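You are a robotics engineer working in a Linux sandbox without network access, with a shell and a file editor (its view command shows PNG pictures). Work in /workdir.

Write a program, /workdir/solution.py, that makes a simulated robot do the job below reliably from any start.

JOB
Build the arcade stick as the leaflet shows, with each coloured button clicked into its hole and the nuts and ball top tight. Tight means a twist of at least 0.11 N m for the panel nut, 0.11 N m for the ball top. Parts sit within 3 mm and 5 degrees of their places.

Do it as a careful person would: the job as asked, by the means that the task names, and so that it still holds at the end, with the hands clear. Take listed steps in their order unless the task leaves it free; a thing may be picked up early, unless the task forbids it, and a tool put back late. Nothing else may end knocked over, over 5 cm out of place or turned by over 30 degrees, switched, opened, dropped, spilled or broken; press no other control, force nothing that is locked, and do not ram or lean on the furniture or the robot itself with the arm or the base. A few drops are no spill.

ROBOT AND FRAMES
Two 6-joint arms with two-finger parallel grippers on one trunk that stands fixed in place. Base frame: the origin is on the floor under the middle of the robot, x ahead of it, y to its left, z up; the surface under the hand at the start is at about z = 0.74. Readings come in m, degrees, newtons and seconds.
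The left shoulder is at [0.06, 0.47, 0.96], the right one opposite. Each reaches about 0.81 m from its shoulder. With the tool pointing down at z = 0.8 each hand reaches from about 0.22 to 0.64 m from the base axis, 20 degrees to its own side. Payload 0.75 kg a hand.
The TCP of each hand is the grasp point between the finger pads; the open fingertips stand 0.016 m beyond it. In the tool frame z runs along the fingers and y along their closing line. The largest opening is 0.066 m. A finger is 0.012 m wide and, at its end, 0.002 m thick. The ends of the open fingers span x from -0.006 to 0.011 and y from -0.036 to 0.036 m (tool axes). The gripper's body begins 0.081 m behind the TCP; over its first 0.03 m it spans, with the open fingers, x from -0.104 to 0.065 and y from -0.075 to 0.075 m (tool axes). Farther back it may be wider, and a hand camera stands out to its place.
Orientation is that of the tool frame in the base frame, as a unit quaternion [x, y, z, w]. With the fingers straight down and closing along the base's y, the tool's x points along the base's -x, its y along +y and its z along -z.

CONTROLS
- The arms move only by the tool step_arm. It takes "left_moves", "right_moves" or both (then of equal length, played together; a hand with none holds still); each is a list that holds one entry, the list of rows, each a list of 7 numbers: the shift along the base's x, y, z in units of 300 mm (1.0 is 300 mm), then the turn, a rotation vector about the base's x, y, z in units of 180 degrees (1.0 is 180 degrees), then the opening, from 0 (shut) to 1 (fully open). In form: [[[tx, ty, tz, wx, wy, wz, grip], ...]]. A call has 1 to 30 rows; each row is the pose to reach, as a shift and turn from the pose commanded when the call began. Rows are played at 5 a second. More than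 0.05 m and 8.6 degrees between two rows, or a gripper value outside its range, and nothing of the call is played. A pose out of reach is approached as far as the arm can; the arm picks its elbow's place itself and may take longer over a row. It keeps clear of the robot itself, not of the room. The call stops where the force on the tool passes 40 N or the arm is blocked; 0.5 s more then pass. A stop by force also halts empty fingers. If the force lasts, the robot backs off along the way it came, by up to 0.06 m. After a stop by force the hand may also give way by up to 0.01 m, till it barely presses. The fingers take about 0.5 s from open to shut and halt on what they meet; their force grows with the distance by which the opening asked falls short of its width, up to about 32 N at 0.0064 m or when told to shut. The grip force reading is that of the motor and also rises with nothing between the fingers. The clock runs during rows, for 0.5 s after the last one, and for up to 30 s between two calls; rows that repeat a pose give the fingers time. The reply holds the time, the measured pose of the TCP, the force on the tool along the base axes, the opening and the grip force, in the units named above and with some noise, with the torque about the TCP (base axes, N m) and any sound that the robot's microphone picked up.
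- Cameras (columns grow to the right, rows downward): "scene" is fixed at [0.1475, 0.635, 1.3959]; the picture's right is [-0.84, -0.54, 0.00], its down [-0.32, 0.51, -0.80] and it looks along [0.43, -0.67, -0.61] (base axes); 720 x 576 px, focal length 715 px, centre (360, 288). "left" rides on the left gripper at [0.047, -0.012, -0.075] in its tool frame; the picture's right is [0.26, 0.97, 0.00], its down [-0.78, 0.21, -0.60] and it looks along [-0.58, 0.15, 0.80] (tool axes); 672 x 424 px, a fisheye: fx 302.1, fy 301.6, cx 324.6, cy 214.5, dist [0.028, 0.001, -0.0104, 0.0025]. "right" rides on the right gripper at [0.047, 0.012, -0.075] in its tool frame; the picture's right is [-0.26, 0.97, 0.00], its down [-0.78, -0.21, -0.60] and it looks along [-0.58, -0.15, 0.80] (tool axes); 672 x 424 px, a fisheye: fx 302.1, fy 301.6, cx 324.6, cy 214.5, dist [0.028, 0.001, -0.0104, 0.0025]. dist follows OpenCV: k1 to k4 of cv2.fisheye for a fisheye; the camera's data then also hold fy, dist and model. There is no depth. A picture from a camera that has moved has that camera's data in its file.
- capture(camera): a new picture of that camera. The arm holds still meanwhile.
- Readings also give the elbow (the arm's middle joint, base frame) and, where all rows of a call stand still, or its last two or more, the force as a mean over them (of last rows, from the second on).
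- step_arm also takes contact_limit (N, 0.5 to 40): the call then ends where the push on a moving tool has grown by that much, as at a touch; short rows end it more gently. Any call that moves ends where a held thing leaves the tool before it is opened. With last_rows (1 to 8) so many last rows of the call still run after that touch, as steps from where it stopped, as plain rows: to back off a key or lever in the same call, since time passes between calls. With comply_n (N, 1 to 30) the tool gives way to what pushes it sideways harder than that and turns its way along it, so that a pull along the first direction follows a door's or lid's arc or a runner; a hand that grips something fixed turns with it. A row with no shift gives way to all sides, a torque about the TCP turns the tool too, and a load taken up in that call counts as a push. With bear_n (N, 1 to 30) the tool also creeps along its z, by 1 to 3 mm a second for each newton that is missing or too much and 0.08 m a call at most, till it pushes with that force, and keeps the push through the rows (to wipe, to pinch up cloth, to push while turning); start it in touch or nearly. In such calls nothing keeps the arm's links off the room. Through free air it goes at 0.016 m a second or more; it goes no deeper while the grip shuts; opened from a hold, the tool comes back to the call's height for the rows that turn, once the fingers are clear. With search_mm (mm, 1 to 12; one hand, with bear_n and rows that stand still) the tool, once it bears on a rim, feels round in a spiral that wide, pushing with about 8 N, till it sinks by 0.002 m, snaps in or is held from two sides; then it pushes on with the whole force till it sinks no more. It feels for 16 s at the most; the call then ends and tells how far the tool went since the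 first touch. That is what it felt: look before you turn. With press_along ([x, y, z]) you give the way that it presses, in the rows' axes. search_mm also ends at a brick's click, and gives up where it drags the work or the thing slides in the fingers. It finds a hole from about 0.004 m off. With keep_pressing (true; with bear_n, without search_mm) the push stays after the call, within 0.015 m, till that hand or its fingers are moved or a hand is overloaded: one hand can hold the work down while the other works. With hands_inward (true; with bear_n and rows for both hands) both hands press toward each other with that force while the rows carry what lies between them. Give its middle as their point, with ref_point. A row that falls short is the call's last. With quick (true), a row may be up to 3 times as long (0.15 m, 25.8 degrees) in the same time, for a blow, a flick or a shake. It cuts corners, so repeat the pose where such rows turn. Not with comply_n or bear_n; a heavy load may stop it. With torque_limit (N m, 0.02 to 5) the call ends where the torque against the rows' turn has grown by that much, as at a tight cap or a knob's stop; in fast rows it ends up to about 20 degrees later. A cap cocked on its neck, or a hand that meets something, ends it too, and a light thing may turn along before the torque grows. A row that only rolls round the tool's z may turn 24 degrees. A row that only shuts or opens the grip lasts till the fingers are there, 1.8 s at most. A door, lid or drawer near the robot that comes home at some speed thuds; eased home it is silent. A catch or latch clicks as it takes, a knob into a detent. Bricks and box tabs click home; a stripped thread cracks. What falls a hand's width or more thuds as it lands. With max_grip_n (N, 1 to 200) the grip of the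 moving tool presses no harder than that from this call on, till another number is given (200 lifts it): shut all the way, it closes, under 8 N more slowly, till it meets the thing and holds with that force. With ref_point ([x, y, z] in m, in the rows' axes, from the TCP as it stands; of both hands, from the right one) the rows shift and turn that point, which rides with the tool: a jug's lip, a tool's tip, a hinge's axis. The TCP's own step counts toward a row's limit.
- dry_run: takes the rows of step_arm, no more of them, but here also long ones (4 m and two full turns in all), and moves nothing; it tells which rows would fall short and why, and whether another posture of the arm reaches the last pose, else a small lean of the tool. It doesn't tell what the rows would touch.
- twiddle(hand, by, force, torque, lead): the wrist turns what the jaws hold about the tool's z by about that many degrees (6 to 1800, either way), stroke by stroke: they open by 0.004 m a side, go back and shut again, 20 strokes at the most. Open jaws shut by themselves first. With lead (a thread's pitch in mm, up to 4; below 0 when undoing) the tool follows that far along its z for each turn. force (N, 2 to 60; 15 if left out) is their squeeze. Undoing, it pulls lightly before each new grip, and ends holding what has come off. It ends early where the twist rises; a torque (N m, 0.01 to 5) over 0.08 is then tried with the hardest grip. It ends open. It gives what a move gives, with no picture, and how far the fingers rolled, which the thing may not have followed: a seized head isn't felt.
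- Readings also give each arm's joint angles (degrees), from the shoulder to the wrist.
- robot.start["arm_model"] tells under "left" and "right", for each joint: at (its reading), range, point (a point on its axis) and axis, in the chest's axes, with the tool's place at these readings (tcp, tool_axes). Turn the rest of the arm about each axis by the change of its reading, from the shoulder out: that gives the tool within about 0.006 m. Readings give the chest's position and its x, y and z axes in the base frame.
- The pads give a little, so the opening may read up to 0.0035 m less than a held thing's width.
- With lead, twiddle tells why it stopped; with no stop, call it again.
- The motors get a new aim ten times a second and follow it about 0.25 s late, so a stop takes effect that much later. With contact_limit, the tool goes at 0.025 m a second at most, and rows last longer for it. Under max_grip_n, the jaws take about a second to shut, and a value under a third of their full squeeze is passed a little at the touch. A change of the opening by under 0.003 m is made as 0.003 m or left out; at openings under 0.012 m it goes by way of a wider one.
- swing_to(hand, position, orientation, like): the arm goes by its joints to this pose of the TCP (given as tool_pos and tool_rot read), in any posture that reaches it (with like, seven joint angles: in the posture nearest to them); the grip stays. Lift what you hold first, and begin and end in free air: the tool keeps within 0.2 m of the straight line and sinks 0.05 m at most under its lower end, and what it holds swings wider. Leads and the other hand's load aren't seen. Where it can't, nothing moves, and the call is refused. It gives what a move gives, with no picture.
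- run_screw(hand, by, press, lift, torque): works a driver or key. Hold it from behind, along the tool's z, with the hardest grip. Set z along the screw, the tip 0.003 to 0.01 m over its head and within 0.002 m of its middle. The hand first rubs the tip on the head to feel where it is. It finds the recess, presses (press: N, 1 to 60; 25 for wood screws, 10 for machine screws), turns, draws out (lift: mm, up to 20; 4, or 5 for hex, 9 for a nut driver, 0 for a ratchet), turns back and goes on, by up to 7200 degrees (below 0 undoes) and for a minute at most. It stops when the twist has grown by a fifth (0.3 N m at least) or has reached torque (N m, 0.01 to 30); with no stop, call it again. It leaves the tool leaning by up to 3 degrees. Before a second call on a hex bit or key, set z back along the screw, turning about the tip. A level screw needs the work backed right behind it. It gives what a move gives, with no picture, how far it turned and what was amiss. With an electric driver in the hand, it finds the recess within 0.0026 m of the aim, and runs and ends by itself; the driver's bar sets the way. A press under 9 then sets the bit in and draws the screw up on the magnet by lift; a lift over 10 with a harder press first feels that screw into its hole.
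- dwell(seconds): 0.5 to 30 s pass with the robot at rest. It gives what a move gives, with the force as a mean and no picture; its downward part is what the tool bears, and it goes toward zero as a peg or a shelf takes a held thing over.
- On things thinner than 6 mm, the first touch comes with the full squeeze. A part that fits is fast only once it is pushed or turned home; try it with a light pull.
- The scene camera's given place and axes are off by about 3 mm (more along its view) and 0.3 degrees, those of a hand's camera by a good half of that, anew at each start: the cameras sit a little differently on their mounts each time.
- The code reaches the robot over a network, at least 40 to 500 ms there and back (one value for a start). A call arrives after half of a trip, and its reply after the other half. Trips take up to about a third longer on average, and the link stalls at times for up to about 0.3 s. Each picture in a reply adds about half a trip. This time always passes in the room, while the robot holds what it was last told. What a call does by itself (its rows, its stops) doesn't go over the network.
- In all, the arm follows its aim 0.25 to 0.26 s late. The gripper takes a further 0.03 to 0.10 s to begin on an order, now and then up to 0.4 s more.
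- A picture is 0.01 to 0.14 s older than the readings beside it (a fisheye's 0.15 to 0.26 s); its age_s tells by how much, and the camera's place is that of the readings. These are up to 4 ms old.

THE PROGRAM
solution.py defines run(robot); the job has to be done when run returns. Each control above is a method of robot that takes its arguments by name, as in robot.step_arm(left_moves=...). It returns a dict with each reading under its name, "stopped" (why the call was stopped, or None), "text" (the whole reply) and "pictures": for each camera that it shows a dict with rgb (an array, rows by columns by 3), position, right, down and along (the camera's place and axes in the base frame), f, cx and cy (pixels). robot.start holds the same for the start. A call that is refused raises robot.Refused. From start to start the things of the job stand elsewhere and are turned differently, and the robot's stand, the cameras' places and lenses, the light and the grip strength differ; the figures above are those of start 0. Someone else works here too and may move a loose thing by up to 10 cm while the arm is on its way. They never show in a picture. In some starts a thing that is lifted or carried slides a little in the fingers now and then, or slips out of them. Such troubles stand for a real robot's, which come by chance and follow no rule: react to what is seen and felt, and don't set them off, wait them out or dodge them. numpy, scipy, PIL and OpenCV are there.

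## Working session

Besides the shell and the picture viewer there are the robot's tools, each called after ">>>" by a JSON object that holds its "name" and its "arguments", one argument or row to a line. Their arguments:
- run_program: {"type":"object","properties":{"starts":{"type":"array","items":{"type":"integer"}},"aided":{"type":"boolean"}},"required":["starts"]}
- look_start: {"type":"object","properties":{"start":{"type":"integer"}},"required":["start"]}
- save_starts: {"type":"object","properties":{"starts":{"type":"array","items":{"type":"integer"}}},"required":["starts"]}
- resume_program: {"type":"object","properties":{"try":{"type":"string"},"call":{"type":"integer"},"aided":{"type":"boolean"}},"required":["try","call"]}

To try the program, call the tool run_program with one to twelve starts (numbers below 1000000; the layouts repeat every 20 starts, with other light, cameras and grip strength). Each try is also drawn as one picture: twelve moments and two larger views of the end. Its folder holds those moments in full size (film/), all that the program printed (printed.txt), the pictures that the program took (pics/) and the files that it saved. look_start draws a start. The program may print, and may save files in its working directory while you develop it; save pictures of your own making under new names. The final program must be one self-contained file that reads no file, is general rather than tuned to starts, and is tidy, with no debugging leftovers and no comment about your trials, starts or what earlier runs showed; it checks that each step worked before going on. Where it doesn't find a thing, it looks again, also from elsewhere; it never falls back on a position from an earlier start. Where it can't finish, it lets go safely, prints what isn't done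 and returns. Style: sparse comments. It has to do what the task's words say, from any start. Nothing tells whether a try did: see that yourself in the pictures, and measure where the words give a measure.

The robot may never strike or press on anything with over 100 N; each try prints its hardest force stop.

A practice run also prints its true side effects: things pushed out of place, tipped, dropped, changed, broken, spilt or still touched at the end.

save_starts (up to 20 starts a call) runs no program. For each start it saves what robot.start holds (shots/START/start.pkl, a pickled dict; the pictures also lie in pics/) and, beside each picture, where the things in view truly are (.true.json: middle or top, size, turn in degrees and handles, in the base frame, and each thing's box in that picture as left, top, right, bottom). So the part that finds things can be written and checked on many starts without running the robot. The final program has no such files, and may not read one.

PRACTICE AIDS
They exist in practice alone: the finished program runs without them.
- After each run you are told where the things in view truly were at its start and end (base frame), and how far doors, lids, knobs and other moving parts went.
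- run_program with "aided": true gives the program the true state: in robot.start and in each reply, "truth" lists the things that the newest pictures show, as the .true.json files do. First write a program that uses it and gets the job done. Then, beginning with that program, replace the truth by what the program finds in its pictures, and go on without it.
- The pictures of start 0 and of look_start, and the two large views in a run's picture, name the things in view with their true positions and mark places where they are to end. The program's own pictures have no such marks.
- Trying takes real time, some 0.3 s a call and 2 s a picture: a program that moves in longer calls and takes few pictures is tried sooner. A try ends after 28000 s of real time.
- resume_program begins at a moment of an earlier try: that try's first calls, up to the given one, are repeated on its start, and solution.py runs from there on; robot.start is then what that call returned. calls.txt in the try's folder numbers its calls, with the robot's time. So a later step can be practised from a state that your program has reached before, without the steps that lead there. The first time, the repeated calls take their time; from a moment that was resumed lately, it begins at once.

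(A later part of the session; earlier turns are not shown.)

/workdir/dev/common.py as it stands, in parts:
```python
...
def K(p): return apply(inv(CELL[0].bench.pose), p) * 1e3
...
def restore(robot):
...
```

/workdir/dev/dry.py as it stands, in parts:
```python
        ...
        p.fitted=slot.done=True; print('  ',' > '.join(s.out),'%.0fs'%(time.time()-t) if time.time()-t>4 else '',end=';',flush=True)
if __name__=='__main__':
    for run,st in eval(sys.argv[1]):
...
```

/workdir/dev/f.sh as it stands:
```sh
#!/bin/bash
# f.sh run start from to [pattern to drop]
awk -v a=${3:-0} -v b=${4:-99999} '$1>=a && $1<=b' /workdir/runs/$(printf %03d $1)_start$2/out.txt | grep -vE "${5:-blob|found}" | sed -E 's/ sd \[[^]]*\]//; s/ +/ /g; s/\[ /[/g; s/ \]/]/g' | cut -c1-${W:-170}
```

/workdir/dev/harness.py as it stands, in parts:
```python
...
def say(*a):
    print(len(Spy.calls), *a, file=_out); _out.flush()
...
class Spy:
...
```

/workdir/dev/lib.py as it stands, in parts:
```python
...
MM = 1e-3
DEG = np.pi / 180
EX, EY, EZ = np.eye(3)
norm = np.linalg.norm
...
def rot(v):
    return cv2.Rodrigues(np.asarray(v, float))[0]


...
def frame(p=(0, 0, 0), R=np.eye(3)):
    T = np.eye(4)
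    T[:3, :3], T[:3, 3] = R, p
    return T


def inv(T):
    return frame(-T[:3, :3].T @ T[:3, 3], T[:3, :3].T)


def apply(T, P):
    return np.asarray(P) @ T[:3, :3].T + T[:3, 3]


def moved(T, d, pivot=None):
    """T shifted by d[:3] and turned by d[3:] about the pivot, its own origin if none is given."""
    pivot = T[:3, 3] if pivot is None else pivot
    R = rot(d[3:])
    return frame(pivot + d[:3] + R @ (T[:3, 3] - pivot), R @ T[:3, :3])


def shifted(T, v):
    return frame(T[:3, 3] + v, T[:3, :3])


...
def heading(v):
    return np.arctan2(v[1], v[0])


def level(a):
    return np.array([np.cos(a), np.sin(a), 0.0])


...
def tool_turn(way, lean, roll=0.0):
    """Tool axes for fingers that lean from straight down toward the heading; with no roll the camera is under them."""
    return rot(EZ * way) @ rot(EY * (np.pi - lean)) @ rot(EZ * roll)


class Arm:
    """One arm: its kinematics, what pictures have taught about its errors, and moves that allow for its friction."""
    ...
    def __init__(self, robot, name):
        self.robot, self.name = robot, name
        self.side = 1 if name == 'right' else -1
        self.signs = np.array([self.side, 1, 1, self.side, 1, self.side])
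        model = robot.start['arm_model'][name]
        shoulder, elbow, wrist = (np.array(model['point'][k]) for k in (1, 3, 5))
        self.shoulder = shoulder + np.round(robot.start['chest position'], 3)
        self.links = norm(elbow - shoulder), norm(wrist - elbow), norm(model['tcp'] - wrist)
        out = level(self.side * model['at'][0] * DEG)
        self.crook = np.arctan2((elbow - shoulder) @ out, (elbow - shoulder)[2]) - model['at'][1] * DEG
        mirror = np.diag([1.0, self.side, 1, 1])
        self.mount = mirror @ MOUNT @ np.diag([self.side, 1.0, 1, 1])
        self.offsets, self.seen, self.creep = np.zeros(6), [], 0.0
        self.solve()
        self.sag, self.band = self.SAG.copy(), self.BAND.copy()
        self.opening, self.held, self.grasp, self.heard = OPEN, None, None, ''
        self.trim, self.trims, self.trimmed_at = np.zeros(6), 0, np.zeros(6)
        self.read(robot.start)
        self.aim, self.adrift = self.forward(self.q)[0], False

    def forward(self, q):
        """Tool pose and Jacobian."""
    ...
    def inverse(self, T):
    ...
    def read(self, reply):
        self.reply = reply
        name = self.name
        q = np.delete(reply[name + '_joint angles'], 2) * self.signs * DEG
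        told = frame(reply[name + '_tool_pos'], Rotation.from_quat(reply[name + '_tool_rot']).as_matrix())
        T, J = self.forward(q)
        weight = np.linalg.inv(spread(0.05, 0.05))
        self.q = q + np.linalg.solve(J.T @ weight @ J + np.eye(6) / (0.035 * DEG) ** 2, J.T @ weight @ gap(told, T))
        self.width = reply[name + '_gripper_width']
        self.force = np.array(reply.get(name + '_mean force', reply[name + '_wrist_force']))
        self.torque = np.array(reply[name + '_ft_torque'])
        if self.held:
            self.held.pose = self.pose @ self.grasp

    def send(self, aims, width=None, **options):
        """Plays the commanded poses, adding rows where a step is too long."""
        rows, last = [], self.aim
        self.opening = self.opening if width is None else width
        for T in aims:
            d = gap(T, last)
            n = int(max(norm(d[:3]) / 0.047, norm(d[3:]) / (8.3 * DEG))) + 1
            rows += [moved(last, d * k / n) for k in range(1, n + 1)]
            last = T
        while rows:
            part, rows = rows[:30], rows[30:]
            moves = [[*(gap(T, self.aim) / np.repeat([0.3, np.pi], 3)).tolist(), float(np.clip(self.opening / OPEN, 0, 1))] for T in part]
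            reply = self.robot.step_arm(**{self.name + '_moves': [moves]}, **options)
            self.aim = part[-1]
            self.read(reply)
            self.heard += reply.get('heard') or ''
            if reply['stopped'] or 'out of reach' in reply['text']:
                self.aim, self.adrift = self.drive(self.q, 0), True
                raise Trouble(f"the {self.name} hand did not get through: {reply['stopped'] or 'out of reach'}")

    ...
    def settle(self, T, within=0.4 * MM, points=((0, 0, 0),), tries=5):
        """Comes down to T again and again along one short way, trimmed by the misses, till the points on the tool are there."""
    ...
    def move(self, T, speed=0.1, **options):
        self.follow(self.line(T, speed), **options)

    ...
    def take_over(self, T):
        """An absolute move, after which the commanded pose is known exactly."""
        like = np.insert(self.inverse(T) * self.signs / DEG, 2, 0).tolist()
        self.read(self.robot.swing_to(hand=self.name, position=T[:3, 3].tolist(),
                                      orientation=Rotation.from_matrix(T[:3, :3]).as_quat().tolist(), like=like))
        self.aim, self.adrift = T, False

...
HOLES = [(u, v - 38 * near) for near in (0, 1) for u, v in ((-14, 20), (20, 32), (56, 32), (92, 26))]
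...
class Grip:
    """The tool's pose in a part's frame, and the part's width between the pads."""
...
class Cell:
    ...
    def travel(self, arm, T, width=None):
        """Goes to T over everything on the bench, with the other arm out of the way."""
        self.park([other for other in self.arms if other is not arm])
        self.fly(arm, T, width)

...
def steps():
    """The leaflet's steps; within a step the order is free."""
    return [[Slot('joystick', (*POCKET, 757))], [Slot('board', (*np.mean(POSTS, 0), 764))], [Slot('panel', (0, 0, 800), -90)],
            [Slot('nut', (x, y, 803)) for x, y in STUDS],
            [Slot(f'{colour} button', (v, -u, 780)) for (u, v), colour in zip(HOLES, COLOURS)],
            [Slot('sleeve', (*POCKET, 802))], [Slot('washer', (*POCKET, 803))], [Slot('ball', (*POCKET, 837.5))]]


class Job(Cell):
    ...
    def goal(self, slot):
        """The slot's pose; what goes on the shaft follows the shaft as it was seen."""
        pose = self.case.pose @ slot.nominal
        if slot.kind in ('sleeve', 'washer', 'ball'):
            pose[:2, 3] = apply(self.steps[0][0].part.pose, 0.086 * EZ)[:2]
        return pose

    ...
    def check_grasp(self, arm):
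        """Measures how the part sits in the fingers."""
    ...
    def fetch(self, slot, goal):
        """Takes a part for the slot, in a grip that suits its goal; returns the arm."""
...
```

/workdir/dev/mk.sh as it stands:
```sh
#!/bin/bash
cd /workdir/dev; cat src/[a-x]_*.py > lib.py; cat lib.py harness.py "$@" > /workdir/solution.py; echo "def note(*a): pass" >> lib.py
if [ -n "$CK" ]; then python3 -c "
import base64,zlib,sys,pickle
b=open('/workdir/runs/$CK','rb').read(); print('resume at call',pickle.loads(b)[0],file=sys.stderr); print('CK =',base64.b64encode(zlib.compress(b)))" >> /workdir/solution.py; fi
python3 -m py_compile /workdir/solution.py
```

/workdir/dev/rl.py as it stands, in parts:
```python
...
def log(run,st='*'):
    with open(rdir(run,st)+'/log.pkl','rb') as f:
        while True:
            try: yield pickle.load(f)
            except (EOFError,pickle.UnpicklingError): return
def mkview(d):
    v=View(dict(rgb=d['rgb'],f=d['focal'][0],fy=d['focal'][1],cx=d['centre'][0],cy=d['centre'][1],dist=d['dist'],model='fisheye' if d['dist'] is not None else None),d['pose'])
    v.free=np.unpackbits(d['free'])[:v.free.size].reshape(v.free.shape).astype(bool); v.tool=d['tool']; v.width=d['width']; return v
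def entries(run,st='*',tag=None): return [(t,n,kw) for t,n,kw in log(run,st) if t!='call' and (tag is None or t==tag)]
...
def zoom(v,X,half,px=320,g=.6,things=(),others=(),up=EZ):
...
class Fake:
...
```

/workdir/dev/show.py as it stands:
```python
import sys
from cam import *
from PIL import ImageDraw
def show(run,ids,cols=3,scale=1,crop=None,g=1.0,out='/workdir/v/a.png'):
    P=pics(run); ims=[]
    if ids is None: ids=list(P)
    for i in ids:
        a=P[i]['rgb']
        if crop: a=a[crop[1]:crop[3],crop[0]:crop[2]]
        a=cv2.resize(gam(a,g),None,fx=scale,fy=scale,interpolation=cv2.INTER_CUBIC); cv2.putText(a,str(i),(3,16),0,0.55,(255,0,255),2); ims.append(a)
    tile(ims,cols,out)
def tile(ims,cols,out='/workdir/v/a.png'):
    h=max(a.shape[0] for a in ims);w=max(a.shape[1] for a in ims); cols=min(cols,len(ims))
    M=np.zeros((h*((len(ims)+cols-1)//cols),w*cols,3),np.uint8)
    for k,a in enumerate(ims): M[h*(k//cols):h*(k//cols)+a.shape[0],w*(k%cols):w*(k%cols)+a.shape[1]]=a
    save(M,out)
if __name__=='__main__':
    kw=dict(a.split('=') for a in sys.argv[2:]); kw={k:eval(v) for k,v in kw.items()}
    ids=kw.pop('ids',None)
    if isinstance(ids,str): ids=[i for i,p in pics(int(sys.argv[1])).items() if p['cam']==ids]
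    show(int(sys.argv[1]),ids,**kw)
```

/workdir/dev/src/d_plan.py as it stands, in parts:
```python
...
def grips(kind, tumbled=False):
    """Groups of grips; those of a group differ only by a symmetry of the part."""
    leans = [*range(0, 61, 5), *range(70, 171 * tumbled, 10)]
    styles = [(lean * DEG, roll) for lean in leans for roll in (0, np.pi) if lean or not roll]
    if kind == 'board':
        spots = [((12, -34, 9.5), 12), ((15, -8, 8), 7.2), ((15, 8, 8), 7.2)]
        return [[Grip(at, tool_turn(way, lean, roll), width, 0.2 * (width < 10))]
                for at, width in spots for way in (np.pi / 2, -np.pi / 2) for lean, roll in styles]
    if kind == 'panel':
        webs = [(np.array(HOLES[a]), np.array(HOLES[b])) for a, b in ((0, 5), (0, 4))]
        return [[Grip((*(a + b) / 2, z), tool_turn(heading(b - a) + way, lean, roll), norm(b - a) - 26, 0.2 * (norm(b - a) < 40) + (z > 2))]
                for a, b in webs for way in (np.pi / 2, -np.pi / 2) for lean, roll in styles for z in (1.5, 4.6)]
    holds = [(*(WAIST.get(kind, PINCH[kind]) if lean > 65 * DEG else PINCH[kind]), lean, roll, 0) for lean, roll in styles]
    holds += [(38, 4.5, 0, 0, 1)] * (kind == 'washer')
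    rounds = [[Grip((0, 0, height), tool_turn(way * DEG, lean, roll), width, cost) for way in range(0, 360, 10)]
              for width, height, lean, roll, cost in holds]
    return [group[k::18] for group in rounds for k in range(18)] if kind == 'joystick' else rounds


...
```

```bash
cd /workdir/dev; cat > t.py <<'E'
from rl import *
import sys
def trace(run,st,name,lo,hi):
    a=Arm(Fake(st),name); aim=None
    for t,n,kw in log(run,st):
        if t!='call': continue
        k=kw['kw']; r=kw['reply']
        if kw['name']=='swing_to' and k['hand']==name: aim=frame(k['position'],Rotation.from_quat(k['orientation']).as_matrix())
        if kw['name']=='step_arm' and name+'_moves' in k:
            rows=k[name+'_moves'][0]; aims=[moved(aim,np.array(x[:6])*np.repeat([.3,np.pi],3)) for x in rows]; aim=aims[-1]
            if lo<=n<=hi:
                q=np.delete(r[name+'_joint angles'],2)*a.signs; print(n,'cmd',a.inverse(aim)/DEG,'lag',q-a.inverse(aim)/DEG,'back',(a.inverse(aims[0])-a.inverse(aim))/DEG,r[name+'_wrist_force'])
if __name__=='__main__':
    trace(32,2,'left',377,395); print(); trace(32,2,'left',301,308)
E
cp t.py jt.py; python3 t.py | cut -c1-900
```

```text
377 cmd [-46.28  55.09  45.04  -0.03  55.54 -12.02] lag [ 0.08  1.71  0.06  0.03  0.66 -0.08] back [-0.01 -1.02 -1.89 -0.25  4.47  0.6 ] [-0.5, 0.6, -2.2]
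379 cmd [-46.35  56.23  45.47   0.04  54.97 -12.17] lag [ 0.15  0.67  0.33 -0.04  0.63  0.07] back [ 0.39 -2.27 -1.52 -0.56  1.51  0.63] [0.0, 1.2, 1.9]
380 cmd [-46.38  56.19  45.05  -0.19  54.92 -12.01] lag [ 0.08  0.71  0.15 -0.11  0.48  0.01] back [ 0.39 -2.26 -1.54 -0.56  1.52  0.62] [1.7, -0.3, -1.2]
381 cmd [-46.37  56.15  45.13  -0.12  54.99 -11.97] lag [ 0.17  0.75  0.67 -0.18  0.01  0.57] back [ 0.39 -2.26 -1.54 -0.56  1.52  0.62] [3.2, -2.5, -0.9]
382 cmd [-46.38  56.1   45.    -0.06  55.15 -12.16] lag [ 0.18  0.7   0.2  -0.04  0.65  0.36] back [ 0.39 -2.25 -1.54 -0.56  1.52  0.62] [-3.9, 4.8, 0.3]
383 cmd [-46.4   56.09  45.06  -0.1   55.05 -12.19] lag [ 0.3   0.91 -0.36 -0.2   1.15  0.69] back [ 0.39 -2.25 -1.54 -0.56  1.52  0.62] [0.8, 0.3, -0.1]
384 cmd [-46.45  56.04  45.29  -0.08  54.82 -12.29] lag [ 0.25  0.86  0.31 -0.02  0.48  0.09] back [ 0.39 -2.26 -1.53 -0.56  1.51  0.63] [-0.7, 1.3, 1.1]
385 cmd [-46.48  56.03  45.2   -0.12  54.89 -12.22] lag [ 0.28  0.57  1.1  -0.28 -0.19  0.82] back [ 0.39 -2.26 -1.54 -0.56  1.52  0.62] [1.3, -1.6, 0.2]
386 cmd [-46.49  56.08  44.95  -0.04  55.12 -12.41] lag [ 0.49  0.82 -0.15 -0.26  0.98  0.61] back [ 0.39 -2.25 -1.54 -0.56  1.52  0.63] [-1.4, 3.6, 2.1]
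388 cmd [-44.82  65.05  26.38  -5.88  71.26  -7.52] lag [ 0.32  0.55  0.62 -0.32 -0.06 -0.08] back [ 0.38 -2.   -2.02 -0.5   1.75  0.5 ] [2.2, -1.5, 3.9]
389 cmd [-45.05  65.23  25.47  -5.81  72.01  -7.29] lag [ 0.25  0.97 -0.27 -0.09  0.59  0.09] back [ 0.38 -1.96 -2.1  -0.5   1.79  0.5 ] [2.2, -1.1, -1.3]
390 cmd [-45.    64.95  26.    -5.92  71.61  -7.28] lag [ 0.2   1.25  0.7  -0.08 -0.21  0.28] back [ 0.38 -1.97 -2.07 -0.5   1.78  0.5 ] [6.6, -6.8, -0.8]
391 cmd [-44.98  64.8   25.79  -5.97  71.77  -7.39] lag [ 0.18  0.9   0.81 -0.03  0.03  0.29] back [ 0.38 -1.95 -2.12 -0.5   1.8   0.5 ] [-4.8, 5.6, -2.8]
392 cmd [-44.96  64.79  25.69  -6.01  71.77  -7.44] lag [ 0.16  0.91  0.51 -0.19  0.23  0.34] back [ 0.38 -1.94 -2.14 -0.5   1.81  0.49] [-1.4, 1.5, -0.3]
393 cmd [-44.94  64.77  25.74  -6.    71.67  -7.5 ] lag [ 0.24  1.13 -0.14 -0.    0.63 -0.  ] back [ 0.38 -1.94 -2.13 -0.5   1.81  0.49] [-2.7, 3.0, -1.2]
395 cmd [-44.07  71.77  11.88  -8.25  81.29  -6.81] lag [ 0.17 -1.37  5.12 -0.25 -1.99  0.41] back [ 0.38 -2.4   0.   -0.52  1.33  0.52] [-5.6, 4.7, -0.6]

301 cmd [-40.93  44.62  62.88  -4.63  54.78  -4.12] lag [0.23 0.58 0.12 0.13 0.62 0.12] back [ 0.41 -2.23 -1.57 -0.48  1.41  0.5 ] [-2.0, 2.0, 3.1]
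302 cmd [-40.96  44.63  62.86  -4.66  54.74  -4.12] lag [ 0.16  0.47  0.44 -0.14  0.26  0.22] back [ 0.41 -2.23 -1.57 -0.48  1.41  0.5 ] [0.3, -0.4, 0.8]
303 cmd [-40.95  44.67  62.76  -4.6   54.83  -4.14] lag [ 0.15  0.53  0.14 -0.2   0.27  0.24] back [ 0.41 -2.23 -1.57 -0.48  1.41  0.5 ] [1.6, -0.8, 1.7]
304 cmd [-40.95  44.67  62.75  -4.54  54.87  -4.16] lag [ 0.15  0.43  0.45 -0.16  0.23  0.26] back [ 0.41 -2.23 -1.57 -0.48  1.41  0.5 ] [2.7, -1.7, 2.9]
305 cmd [-40.96  44.69  62.67  -4.52  54.92  -4.19] lag [ 0.06  0.51  0.33 -0.08  0.28  0.19] back [ 0.41 -2.23 -1.57 -0.48  1.41  0.5 ] [-0.2, 0.3, 3.1]
306 cmd [-40.94  44.7   62.65  -4.52  54.94  -4.18] lag [ 0.24  0.6  -0.05  0.02  0.56  0.28] back [ 0.41 -2.23 -1.57 -0.48  1.41  0.5 ] [0.3, -1.2, 1.2]
307 cmd [-40.96  44.66  62.75  -4.56  54.87  -4.19] lag [ 0.16  0.64 -0.05  0.06  0.53  0.19] back [ 0.41 -2.23 -1.57 -0.48  1.41  0.5 ] [1.4, -0.5, 0.6]
308 cmd [-40.97  44.63  62.84  -4.6   54.83  -4.17] lag [0.07 0.57 0.26 0.   0.27 0.17] back [ 0.41 -2.23 -1.57 -0.48  1.41  0.5 ] [2.2, -0.2, 2.1]
```

```bash
cd /workdir/dev; cp -r src src_v4; python3 - <<'E'
import re
p='src/d_plan.py'; s=open(p).read()
s=s.replace("0.2 * (norm(b - a) < 40) + (z > 2))]","0.2 * (norm(b - a) < 40) + 0.15 * (z + 3))]").replace("for z in (1.5, 4.6)]","for z in (-3, 1.5, 4.6)]")
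open(p,'w').write(s)
E
cat > x1.py <<'E'

def run(robot):
    robot = Spy(robot); c = restore(robot)
    slot = c.steps[2][0]; goal = c.goal(slot)
    arm = c.fetch(slot, goal)
    def J(tag): say(tag, (arm.q - arm.inverse(arm.aim)) / DEG, K(arm.at), arm.force)
    for h in (0.06, 0.03):
        c.travel(arm, shifted(goal @ inv(arm.grasp), h * EZ)) if h > .05 else arm.move(shifted(goal @ inv(arm.grasp), h * EZ), .04)
        c.check_grasp(arm)
    for k in range(5):
        arm.settle(shifted(goal @ inv(arm.grasp), 0.022 * EZ), 0, tries=1); J('s')
        for j in range(4): arm.read(robot.dwell(seconds=0.5)); J('   d')
    c.check_grasp(arm)
    for k in range(2):
        arm.move(shifted(goal @ inv(arm.grasp), 0.06 * EZ), .04)
        c.travel(arm, shifted(arm.pose, np.array([-.05, .2, 0]))); c.check_grasp(arm)
        c.travel(arm, shifted(goal @ inv(arm.grasp), 0.06 * EZ)); c.check_grasp(arm)
E
CK=032_start4/ck_347.pkl ./mk.sh common.py x1.py
```

```text
resume at call 347
```

>>> {"name": "resume_program", "arguments": {
  "try": "032_start4",
  "call": 347
}}

```text
start 4: the program ran to its end; ended at 905 s after 58 calls; force stops 0; side effects: fs panel is still touched; picture: runs/033_start4/film.png
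truly, at the start (base frame, m): encoder board middle [0.4, 0.08, 0.766], turned -90.0 degrees; joystick unit middle [0.311, 0.085, 0.788], turned 103.0 degrees; top panel middle [0.515, 0.228, 0.765], turned 0.0 degrees; shaft sleeve middle [0.408, -0.115, 0.768], turned -48.0 degrees; dust washer middle [0.383, -0.175, 0.761], turned -90.0 degrees; panel nut middle [0.457, -0.158, 0.756], turned -86.0 degrees; panel nut middle [0.447, -0.209, 0.756], turned -90.0 degrees; panel nut middle [0.39, -0.309, 0.756], turned -171.0 degrees; panel nut middle [0.447, -0.315, 0.756], turned -90.0 degrees; blue arcade button middle [0.62, -0.396, 0.755], turned -33.0 degrees; red arcade button middle [0.509, -0.246, 0.765], turned -90.0 degrees; yellow arcade button middle [0.531, -0.376, 0.755], turned 159.0 degrees; white arcade button middle [0.563, -0.376, 0.755], turned -67.0 degrees; white arcade button middle [0.445, -0.27, 0.765], turned -157.0 degrees; yellow arcade button middle [0.561, -0.192, 0.765], turned -90.0 degrees; blue arcade button middle [0.613, -0.192, 0.765], turned -90.0 degrees
truly, at the end (base frame, m): encoder board middle [0.502, -0.04, 0.77], turned -90.0 degrees; joystick unit middle [0.551, 0.061, 0.801], turned -90.0 degrees; top panel middle [0.536, 0.004, 0.862], turned -90.0 degrees; shaft sleeve middle [0.408, -0.115, 0.768], turned -48.0 degrees; dust washer middle [0.383, -0.175, 0.761], turned -90.0 degrees; panel nut middle [0.457, -0.158, 0.756], turned -86.0 degrees; panel nut middle [0.447, -0.209, 0.756], turned -90.0 degrees; panel nut middle [0.39, -0.309, 0.756], turned -171.0 degrees; panel nut middle [0.447, -0.315, 0.756], turned -90.0 degrees; blue arcade button middle [0.62, -0.396, 0.755], turned -33.0 degrees; red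 arcade button middle [0.509, -0.246, 0.765], turned -90.0 degrees; yellow arcade button middle [0.531, -0.376, 0.755], turned 159.0 degrees; white arcade button middle [0.563, -0.376, 0.755], turned -67.0 degrees; white arcade button middle [0.445, -0.27, 0.765], turned -157.0 degrees; yellow arcade button middle [0.561, -0.192, 0.765], turned -90.0 degrees; blue arcade button middle [0.613, -0.192, 0.765], turned -90.0 degrees
```

```bash
cd /workdir/dev; ./f.sh 33 4 347 999
```

```text
348 PLAN panel [-35.4 237.8 765.3] t0 s0.77 left cost 1.12 lean 30
353 look left [-34.2 240.93 802.15] BAD
353 refit panel [0.73 0.27 0.66 -0.13 0.01 0.05] n 405 sh 0.83 -> [-34.68 238.1 764.48]
354 settle 0 [0.01 -0.28 -0.71 0.11 -0.02 0.02] [0.02 -0.25 -0.71]
355 sink [-33.71 242.4 784.01] lag -0.1 [1.1 -0.4 1.5]
356 sink [-34.11 242.74 778.31] lag 0.2 [0.6 0.4 2.]
357 sink [-34.43 242.98 773.48] lag 0.3 [-0.2 -0.3 2.4]
357 at pick err [-0.69 0.56 0.13 -0.1 0.04 0.08] 0.00012619846143280267
358 shut width 16.0 of 16.8 32.7
360 look left [-36.28 246.04 789.73] BAD
360 refit panel [-1.38 -0.57 -0.1 0.79 -0.74 -0.35] n 253 sh 0.82 -> [-39.32 239.32 780.2]
363 look left [4.05 0.42 855.4] BAD
363 refit panel [-0.02 0.01 -0.34 -0.37 -3.14 0.12] n 259 sh 0.76 -> [-2.96 3.48 845.8]
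365 look left [1.72 2.43 835.08] BAD
365 refit panel [0. -0.02 0.07 -0.06 -0.02 0.01] n 250 sh 0.77 -> [-5.67 5.46 825.83]
366 settle 0 [6.04 -7.5 12.54 -0.86 -0.45 0.15] [6.04 -7.5 12.54]
366 s [0.1 -2.1 6.69 -0.02 -3.26 0.39] [1.33 4.48 818.73] [4.7 -3.9 1.3]
367 d [0.1 -2.13 6.76 -0.01 -3.29 0.38] [1.31 4.49 818.72] [4.73 -4.65 1.96]
368 d [0.1 -2.15 6.79 -0.01 -3.33 0.38] [1.34 4.46 818.71] [4.82 -4.45 1.37]
369 d [0.1 -2.16 6.79 -0.01 -3.32 0.38] [1.34 4.46 818.81] [4.34 -4.61 1.58]
370 d [0.1 -2.2 6.89 -0.01 -3.37 0.38] [1.31 4.48 818.83] [4.65 -4.12 1.23]
371 settle 0 [6.96 -7.85 12.66 -0.89 -0.52 0.29] [6.96 -7.85 12.66]
371 s [0.09 -3. 8.49 -0.1 -4.1 0.51] [0.41 4.83 818.61] [5.2 -4. 5.]
372 d [0.09 -3.01 8.52 -0.11 -4.13 0.5] [0.39 4.75 818.63] [5.07 -4.83 4.64]
373 d [0.09 -3.05 8.61 -0.11 -4.2 0.5] [0.4 4.74 818.62] [4.75 -4.34 3.34]
374 d [0.09 -3.05 8.61 -0.11 -4.2 0.5] [0.4 4.74 818.62] [4.95 -4.82 3.08]
375 d [0.09 -3.08 8.68 -0.1 -4.23 0.5] [0.39 4.76 818.62] [4.84 -4.22 2.6]
376 settle 0 [7.06 -8.05 12.66 -0.95 -0.5 0.07] [7.06 -8.05 12.66]
376 s [0.05 -3.12 8.74 0.08 -4.19 0.2] [0.31 5.03 818.6] [3.2 -2.6 2.8]
377 d [0.05 -3.13 8.74 0.08 -4.18 0.2] [0.31 5.03 818.7] [3.21 -2.45 2.23]
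378 d [0.05 -3.16 8.8 0.08 -4.22 0.2] [0.3 5.04 818.7] [3.05 -2.73 2.04]
379 d [0.05 -3.16 8.8 0.08 -4.22 0.2] [0.3 5.04 818.7] [2.78 -2.41 1.79]
380 d [0.05 -3.16 8.8 0.08 -4.22 0.2] [0.3 5.04 818.7] [2.7 -2.71 1.87]
381 settle 0 [6.15 -7.4 11.26 -0.84 -0.24 -0.08] [6.15 -7.4 11.26]
381 s [0.02 -2.77 7.84 0.27 -3.89 0.01] [1.22 4.39 820.] [4.7 -4.1 -0.2]
382 d [0.01 -2.75 7.85 0.26 -3.9 0.01] [1.13 4.39 819.71] [3.95 -3.44 -0.6]
383 d [0.01 -2.76 7.89 0.27 -3.82 0.] [0.85 4.56 819.48] [3.61 -3.69 -0.43]
384 d [0.01 -2.78 7.97 0.27 -3.85 -0.] [0.75 4.66 819.18] [3.5 -3.42 -0.65]
385 d [-0.02 -2.79 8. 0.36 -3.89 0.06] [0.79 4.61 819.17] [3.77 -3.4 0.6]
386 settle 0 [6.72 -8.26 12.7 -1.06 -0.6 -0.19] [6.72 -8.26 12.7]
386 s [0.05 -2.37 7.19 0.19 -3.22 -0.05] [0.65 5.24 818.57] [2.4 -2.6 4.]
387 d [0.05 -2.36 7.18 0.19 -3.24 -0.05] [0.64 5.15 818.57] [2.6 -2.28 2.34]
388 d [0.05 -2.38 7.21 0.19 -3.25 -0.05] [0.63 5.16 818.59] [3.06 -2.5 2.23]
389 d [0.05 -2.41 7.27 0.19 -3.29 -0.05] [0.61 5.18 818.59] [2.83 -2.31 2.02]
390 d [0.05 -2.42 7.31 0.19 -3.34 -0.01] [0.67 5.12 818.59] [2.58 -1.97 1.86]
391 look left [0.67 5.12 818.59] innov [0.48 -0.02 0.04 -0.01 -0.11 0.11] n 14 sh 0.70 BAD
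391 refit panel [-0.05 0.13 0.52 -1.03 -0.43 -0.09] n 250 sh 0.71 -> [-6.85 8.38 809.97]
395 look left [-55.41 210.19 851.26] innov [0.02 -0.05 0.25 -0.05 -0.03 0.06] n 40 sh 0.52 BAD
395 refit panel [0.01 -0.05 -0.42 -4.46 -1.32 0.29] n 265 sh 0.75 -> [-63. 213.44 842.39]
398 look left [-14.39 15.12 853.7] BAD
398 refit panel [-0.03 0.01 -0.06 0.23 -0.27 -0.07] n 265 sh 0.77 -> [-22.09 19.06 845.13]
402 look left [-63.95 220.06 843.66] innov [-0.34 -0.06 0.09 -0.03 0. 0.08] n 39 sh 0.76 BAD
402 refit panel [0.05 0.01 0.21 2.17 -0.76 -0.1] n 265 sh 0.81 -> [-71.8 224.05 835.48]
405 look left [-10.9 14.12 866.07] BAD
405 refit panel [0.08 0.03 -0.08 -0.14 -0.21 0.08] n 268 sh 0.79 -> [-18.58 17.72 857.55]
```

```bash
cd /workdir/dev; cat > t.py <<'E'
from rl import *
a=Arm(Fake(4),'left')
print(Fake(4).start['arm_model']['left']['range'], [Fake(s).start['chest position'] for s in (0,1,2,3)],[Fake(s).start['arm_model']['left']['point'][1] for s in (0,1,2,3)])
for x,y in ((.45,-.01),(.45,-.06),(.5,-.01),(.5,-.06),(.55,-.01),(.6,-.01)):
    print(x,y)
    for lean in range(15,56,5):
        A,B=np.array(HOLES[0]),np.array(HOLES[5])
        g=Grip((*(A+B)/2,-3),tool_turn(heading(B-A)+np.pi/2,lean*DEG,0),16)
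        out=[]
        for at in ((-35,238,763.5),(0,0,800)):
            T=frame(np.array(at)*MM+(x,y,0),rot(EZ*-90*DEG))@g.pose
            out.append((a.inverse(T)/DEG).round(0))
        if out[1][2]>13 and out[1][2]<75: print('  ',lean,*out)
E
python3 t.py | cut -c1-900
```

```text
[[-175.0, 175.0], [-104.0, 70.0], [0.0, 0.0], [2.0, 178.0], [-175.0, 175.0], [-105.0, 126.0], [-175.0, 175.0]] [[-0.0001, -0.0001, 0.9599], [0.0, -0.0, 0.9601], [0.0, -0.0, 0.9601], [0.0001, 0.0, 0.9599]] [[0.06, 0.47, 0.0], [0.06, 0.47, 0.0], [0.06, 0.47, 0.0], [0.06, 0.47, 0.0]]
0.45 -0.01
   15 [-34.  28. 112.  -2.  25.   6.] [-52.  57.  47.   4.  62. -16.]
   20 [-33.  27. 117.  -5.  17.   8.] [-52.  53.  57.   6.  52. -18.]
   25 [-33.  26. 121. -12.   9.  15.] [-53.  49.  64.   9.  43. -21.]
   30 [-33.  26. 124. -84.   2.  88.] [-53.  47.  71.  14.  34. -25.]
0.45 -0.06
   20 [-39.  30. 109.   2.  20.  -4.] [-55.  67.  28.   7.  66. -19.]
   25 [-40.  29. 113.   4.  12.  -6.] [-56.  60.  43.  10.  53. -22.]
   30 [-40.  29. 117.  16.   4. -18.] [-56.  56.  53.  14.  43. -26.]
   35 [ -40.   29.  121.  163.    5. -165.] [-57.  53.  60.  20.  35. -32.]
   40 [ -40.   29.  124.  173.   13. -175.] [-57.  51.  66.  29.  27. -42.]
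   45 [ -40.   30.  127.  175.   22. -177.] [-58.  50.  71.  44.  21. -57.]
0.5 -0.01
   20 [-30.  32. 106.  -7.  22.  14.] [-48.  63.  37.   4.  61. -12.]
   25 [-29.  31. 110. -14.  15.  21.] [-49.  57.  49.   6.  50. -14.]
   30 [-29.  30. 114. -36.   7.  43.] [-49.  54.  58.   9.  40. -17.]
   35 [ -29.   30.  118. -117.    6.  124.] [-49.  51.  65.  13.  31. -22.]
   40 [ -28.   31.  121. -152.   13.  159.] [-50.  49.  70.  21.  22. -29.]
0.5 -0.06
   30 [-35.  33. 108.  -7.   9.   9.] [-52.  66.  32.   9.  53. -19.]
   35 [-35.  33. 111. -64.   2.  66.] [-53.  61.  45.  13.  41. -23.]
   40 [ -35.   33.  115. -169.    8.  171.] [-53.  58.  53.  19.  31. -29.]
   45 [ -35.   34.  118. -174.   17.  176.] [-53.  56.  60.  29.  23. -39.]
   50 [ -35.   35.  120. -175.   25.  177.] [-54.  55.  65.  48.  17. -57.]
   55 [ -35.   37.  122. -176.   34.  178.] [-54.  54.  69.  79.  14. -88.]
0.55 -0.01
   30 [-26.  35. 103. -26.  13.  36.] [-45.  64.  37.   5.  50. -10.]
   35 [-25.  35. 107. -62.   8.  72.] [-46.  59.  48.   8.  38. -13.]
   40 [ -25.   35.  110. -120.    9.  130.] [-46.  57.  56.  11.  28. -17.]
   45 [ -24.   36.  113. -144.   16.  155.] [-46.  55.  62.  19.  19. -24.]
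   50 [ -24.   37.  116. -154.   24.  164.] [-46.  54.  67.  36.  12. -41.]
   55 [ -23.   38.  118. -158.   32.  169.] [-46.  53.  71.  85.   7. -90.]
0.6 -0.01
   40 [-22.  40.  98. -77.  10.  89.] [-42.  69.  32.   5.  40.  -8.]
   45 [ -21.   41.  102. -118.   13.  130.] [-42.  64.  43.   8.  28. -10.]
   50 [ -21.   41.  104. -138.   19.  151.] [-43.  62.  51.  13.  18. -15.]
   55 [ -21.   42.  107. -148.   26.  160.] [-43.  61.  56.  27.   9. -30.]
```

```bash
cd /workdir/dev; cat > t.py <<'E'
from rl import *
def calls(run,st,name):
    a=Arm(Fake(st),name); aim=None; q0=None
    for t,n,kw in log(run,st):
        if t!='call': continue
        k=kw['kw']; r=kw['reply']
        if kw['name']=='swing_to' and k['hand']==name: aim=frame(k['position'],Rotation.from_quat(k['orientation']).as_matrix())
        if kw['name']=='step_arm' and name+'_moves' in k:
            rows=k[name+'_moves'][0]; aims=[moved(aim,np.array(x[:6])*np.repeat([.3,np.pi],3)) for x in rows]; aim=aims[-1]
            q=np.delete(r[name+'_joint angles'],2)*a.signs
            yield n,np.array([a.inverse(T) for T in aims])/DEG,q,q0,r,a
            q0=q
            if r['stopped'] or 'out of reach' in r['text']: return
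if __name__=='__main__':
  for st in (2,4):
    for name in ('left','right'):
        R=[]
        for n,C,q,q0,r,a in calls(32,st,name):
            if len(C)<4 or q0 is None: continue
            if np.abs(C[-2]-C[-3]).max()<1e-3 and np.abs(C[-1]-C[-2]).max()>.05: edge=C[-2]
            elif np.abs(C[-1]-C[-3]).max()<1e-3 and np.abs(C[0]-C[-1]).max()>1: edge=C[-1]
            else: continue
            k=np.nonzero(np.abs(C[:,1]-edge[1])>1e-3)[0]; k=k[k<len(C)-2]
            if not len(k): continue
            way=np.sign(edge[1]-C[k[-1],1]); T=a.forward(q*DEG)[0]
            R.append((n,way,(q-edge)[1],q[1]-q0[1],norm((T[:3,3]-a.shoulder)[:2]),np.abs(C[-1]-edge).max()>.01))
        R=np.array(R)
        for w in (1,-1):
            for lo,hi in ((0,.42),(.42,.52),(.52,.6),(.6,.9)):
                S=R[(R[:,1]==w)&(R[:,4]>lo)&(R[:,4]<=hi)]
                if len(S): print(st,name,w,lo,len(S),np.percentile(S[:,2],(10,50,90)))
        print([(int(x[0]),round(x[2],2),round(x[3],1),round(x[4],2)) for x in R if x[0]>245 and x[1]<0][:12])
E
cp t.py jt.py; python3 t.py | sed 's/np.float64//g' | cut -c1-400
```

```text
2 left 1 0 3 [0.1  0.1  0.22]
2 left 1 0.42 4 [0.17 0.27 0.32]
2 left 1 0.52 8 [0.05 0.19 0.59]
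2 left 1 0.6 3 [0.36 0.65 0.93]
2 left -1 0 8 [0.79 1.1  1.3 ]
2 left -1 0.42 4 [1.67 1.93 2.23]
2 left -1 0.52 4 [2.16 2.3  2.45]
2 left -1 0.6 1 [1.28 1.28 1.28]
[(256, (2.35), (-0.9), (0.57)), (258, (2.25), (-3.8), (0.56)), (333, (2.49), (-2.0), (0.6)), (336, (1.1), (-50.1), (0.3)), (372, (2.15), (-2.5), (0.46)), (374, (2.27), (-9.1), (0.46))]
2 right 1 0 12 [0.04 0.22 0.34]
2 right 1 0.42 14 [0.08 0.31 0.37]
2 right 1 0.52 9 [0.11 0.39 0.51]
2 right 1 0.6 3 [0.22 0.26 0.48]
2 right -1 0 28 [0.85 1.11 1.59]
2 right -1 0.42 11 [1.59 1.76 2.15]
2 right -1 0.52 9 [1.85 2.22 2.34]
[(345, (2.31), (-1.4), (0.6)), (347, (2.12), (-5.2), (0.59)), (360, (2.42), (-2.4), (0.57)), (362, (2.32), (-3.9), (0.57)), (363, (0.89), (-53.0), (0.3)), (421, (1.06), (-58.7), (0.31)), (431, (2.22), (-4.5), (0.59)), (434, (0.87), (-49.1), (0.3)), (475, (1.82), (-2.7), (0.44)), (477, (2.07), (-8.1), (0.44)), (489, (1.69), (-0.5), (0.52)), (491, (2.28), (-2.2), (0.52))]
4 left 1 0 5 [0.04 0.18 0.23]
4 left 1 0.42 8 [0.16 0.28 0.5 ]
4 left 1 0.52 4 [0.28 0.37 0.59]
4 left 1 0.6 6 [-0.36  0.71  1.17]
4 left -1 0 14 [0.93 1.29 1.6 ]
4 left -1 0.42 4 [2.18 2.38 2.42]
4 left -1 0.52 2 [1.9  1.94 1.98]
4 left -1 0.6 4 [2.2  2.32 2.82]
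[(258, (2.4), (-1.4), (0.46)), (260, (2.1), (-6.8), (0.46)), (315, (2.99), (-0.5), (0.64)), (318, (1.18), (-65.1), (0.3)), (357, (2.43), (-2.0), (0.52)), (359, (2.36), (-8.3), (0.51))]
4 right 1 0 4 [-0.03  0.07  0.22]
4 right 1 0.42 17 [0.13 0.2  0.39]
4 right 1 0.52 17 [0.11 0.28 0.54]
4 right 1 0.6 13 [-0.33  0.21  0.54]
4 right -1 0 25 [0.93 1.06 1.22]
4 right -1 0.42 10 [1.47 1.68 1.75]
4 right -1 0.52 8 [1.69 1.95 2.33]
4 right -1 0.6 5 [1.98 2.13 2.38]
[(328, (2.32), (-1.2), (0.62)), (330, (2.13), (-5.7), (0.61)), (346, (2.41), (-2.1), (0.6)), (348, (2.39), (-2.6), (0.6)), (349, (1.06), (-63.4), (0.3)), (389, (1.02), (-60.6), (0.3)), (441, (1.0), (-60.7), (0.3)), (451, (1.94), (-0.1), (0.61)), (454, (1.06), (-54.7), (0.3)), (497, (1.07), (-60.4), (0.3)), (507, (1.95), (-5.2), (0.6)), (510, (1.1), (-50.3), (0.31))]
```

```bash
cd /workdir/dev; ls ../runs | tail -30 | tr '\n' ' '; cat > t.py <<'E'
from jt import *
import os
R=[]
for d in sorted(glob.glob('/workdir/runs/03[0-2]_start*')):
    run,st=int(d.split('/')[-1][:3]),int(d.split('start')[1])
    for name in ('left','right'):
        try:
          for n,C,q,q0,r,a in calls(run,st,name):
            if len(C)<5 or q0 is None or r[name+'_gripper_width']<.05: continue
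            if np.abs(C[-2]-C[-3]).max()<1e-3 and np.abs(C[-1]-C[-2]).max()>.05: edge=C[-2]; end=len(C)-4
            elif np.abs(C[-1]-C[-3]).max()<1e-3 and np.abs(C[0]-C[-1]).max()>1: edge=C[-1]; end=len(C)-3
            else: continue
            if end<3: continue
            T=a.forward(q*DEG)[0]; up=(q[1]*DEG+a.crook); fo=(q[1]+q[2])*DEG; h=T[:3,2]@level(q[0]*DEG)
            for j in range(6):
                d=np.diff(C[max(end-4,0):end+1,j])
                if (np.abs(d.sum())>(1.5 if j==1 else .8)) and (np.sign(d)==np.sign(d.sum())).all():
                    R.append((st,a.side,j,np.sign(d.sum()),(q-edge)[j],np.sin(up),np.sin(fo),h,np.sin(q[4]*DEG)*np.sin(q[3]*DEG)*np.sin(fo)))
        except Exception as e: print(d,e)
R=np.array(R); pickle.dump(R,open('lags.pkl','wb'))
for j in range(6):
    for w in (1,-1):
        S=R[(R[:,2]==j)&(R[:,3]==w)]; A=np.c_[np.ones(len(S)),S[:,5:9]]; y=S[:,4]; k=np.ones(len(S),bool)
        for _ in range(3):
            c=np.linalg.lstsq(A[k],y[k],rcond=None)[0]; e=y-A@c; k=np.abs(e)<2.5*e[k].std()
        print(j+1,w,len(S),'mean %.2f sd %.2f'%(y.mean(),y.std()),c,'res %.2f'%e[k].std(),'by start sd %.2f'%np.std([np.median(e[(S[:,0]==s)&(S[:,1]==d)]) for s in set(S[:,0]) for d in (1,-1) if ((S[:,0]==s)&(S[:,1]==d)).sum()>4]))
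E
python3 t.py | sed 's/np.float64//g' | cut -c1-400
```

```text
018_start13 018_start2 019_start2 020_start2 021_start2 022_start2 023_start2 024_start2 025_start2 026_start2 027_start2 028_start43 028_start44 029_start44 030_start40 030_start41 030_start42 030_start43 030_start45 030_start46 030_start47 030_start48 030_start49 030_start50 031_start17 031_start4 032_start17 032_start2 032_start4 033_start4 1 1 25 mean -0.13 sd 0.12 [-0.69 -0.15  0.64  0.2  -0.02] res 0.10 by start sd nan
1 -1 39 mean 0.17 sd 0.12 [ 0.02 -0.16  0.23 -0.03  0.04] res 0.11 by start sd 0.08
2 1 91 mean 0.24 sd 0.35 [ 0.05  0.27  0.    0.22 -0.05] res 0.15 by start sd 0.10
2 -1 66 mean 1.48 sd 0.45 [ 0.24  1.32  0.8   0.37 -0.04] res 0.11 by start sd 0.05
3 1 100 mean 0.08 sd 0.19 [-0.4   0.12  0.53 -0.15  0.23] res 0.16 by start sd 0.15
3 -1 76 mean 0.89 sd 0.70 [ 0.61 -0.05  0.25  0.05  0.14] res 0.25 by start sd 0.09
4 1 64 mean -0.20 sd 0.28 [-0.16 -0.16  0.03  0.06 -0.51] res 0.18 by start sd 0.05
4 -1 52 mean 0.16 sd 0.29 [ 0.52  0.07 -0.52  0.18 -0.66] res 0.15 by start sd 0.03
5 1 85 mean -0.09 sd 0.29 [-0.86  0.06  0.81  0.18 -0.16] res 0.20 by start sd 0.07
5 -1 121 mean 0.17 sd 0.19 [-0.06  0.06  0.21  0.11 -0.23] res 0.15 by start sd 0.05
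6 1 68 mean -0.13 sd 0.25 [ 0.08 -0.09 -0.12 -0.23  0.15] res 0.22 by start sd 0.10
6 -1 89 mean 0.17 sd 0.24 [0.07 0.07 0.04 0.09 0.02] res 0.24 by start sd 0.04
numpy/_core/_methods.py:222: RuntimeWarning: Degrees of freedom <= 0 for slice
  ret = _var(a, axis=axis, dtype=dtype, out=out, ddof=ddof,
numpy/_core/_methods.py:180: RuntimeWarning: invalid value encountered in divide
  arrmean = um.true_divide(arrmean, div, out=arrmean,
numpy/_core/_methods.py:214: RuntimeWarning: invalid value encountered in scalar divide
  ret = ret.dtype.type(ret / rcount)
```

```bash
cd /workdir/dev; cat > t.py <<'E'
from rl import *
e=entries(32,2,'scene')[-1]; v=mkview(e[2]['view']); kit=entries(32,2,'look')[0][2]['kit']
tile([zoom(v,apply(kit,np.array([-60,170,760])*MM),0.2,700,g=.8),zoom(v,apply(kit,np.array([-60,-170,760])*MM),0.2,700,g=.8)],2)
E
python3 t.py
```

```text
(no output)
```

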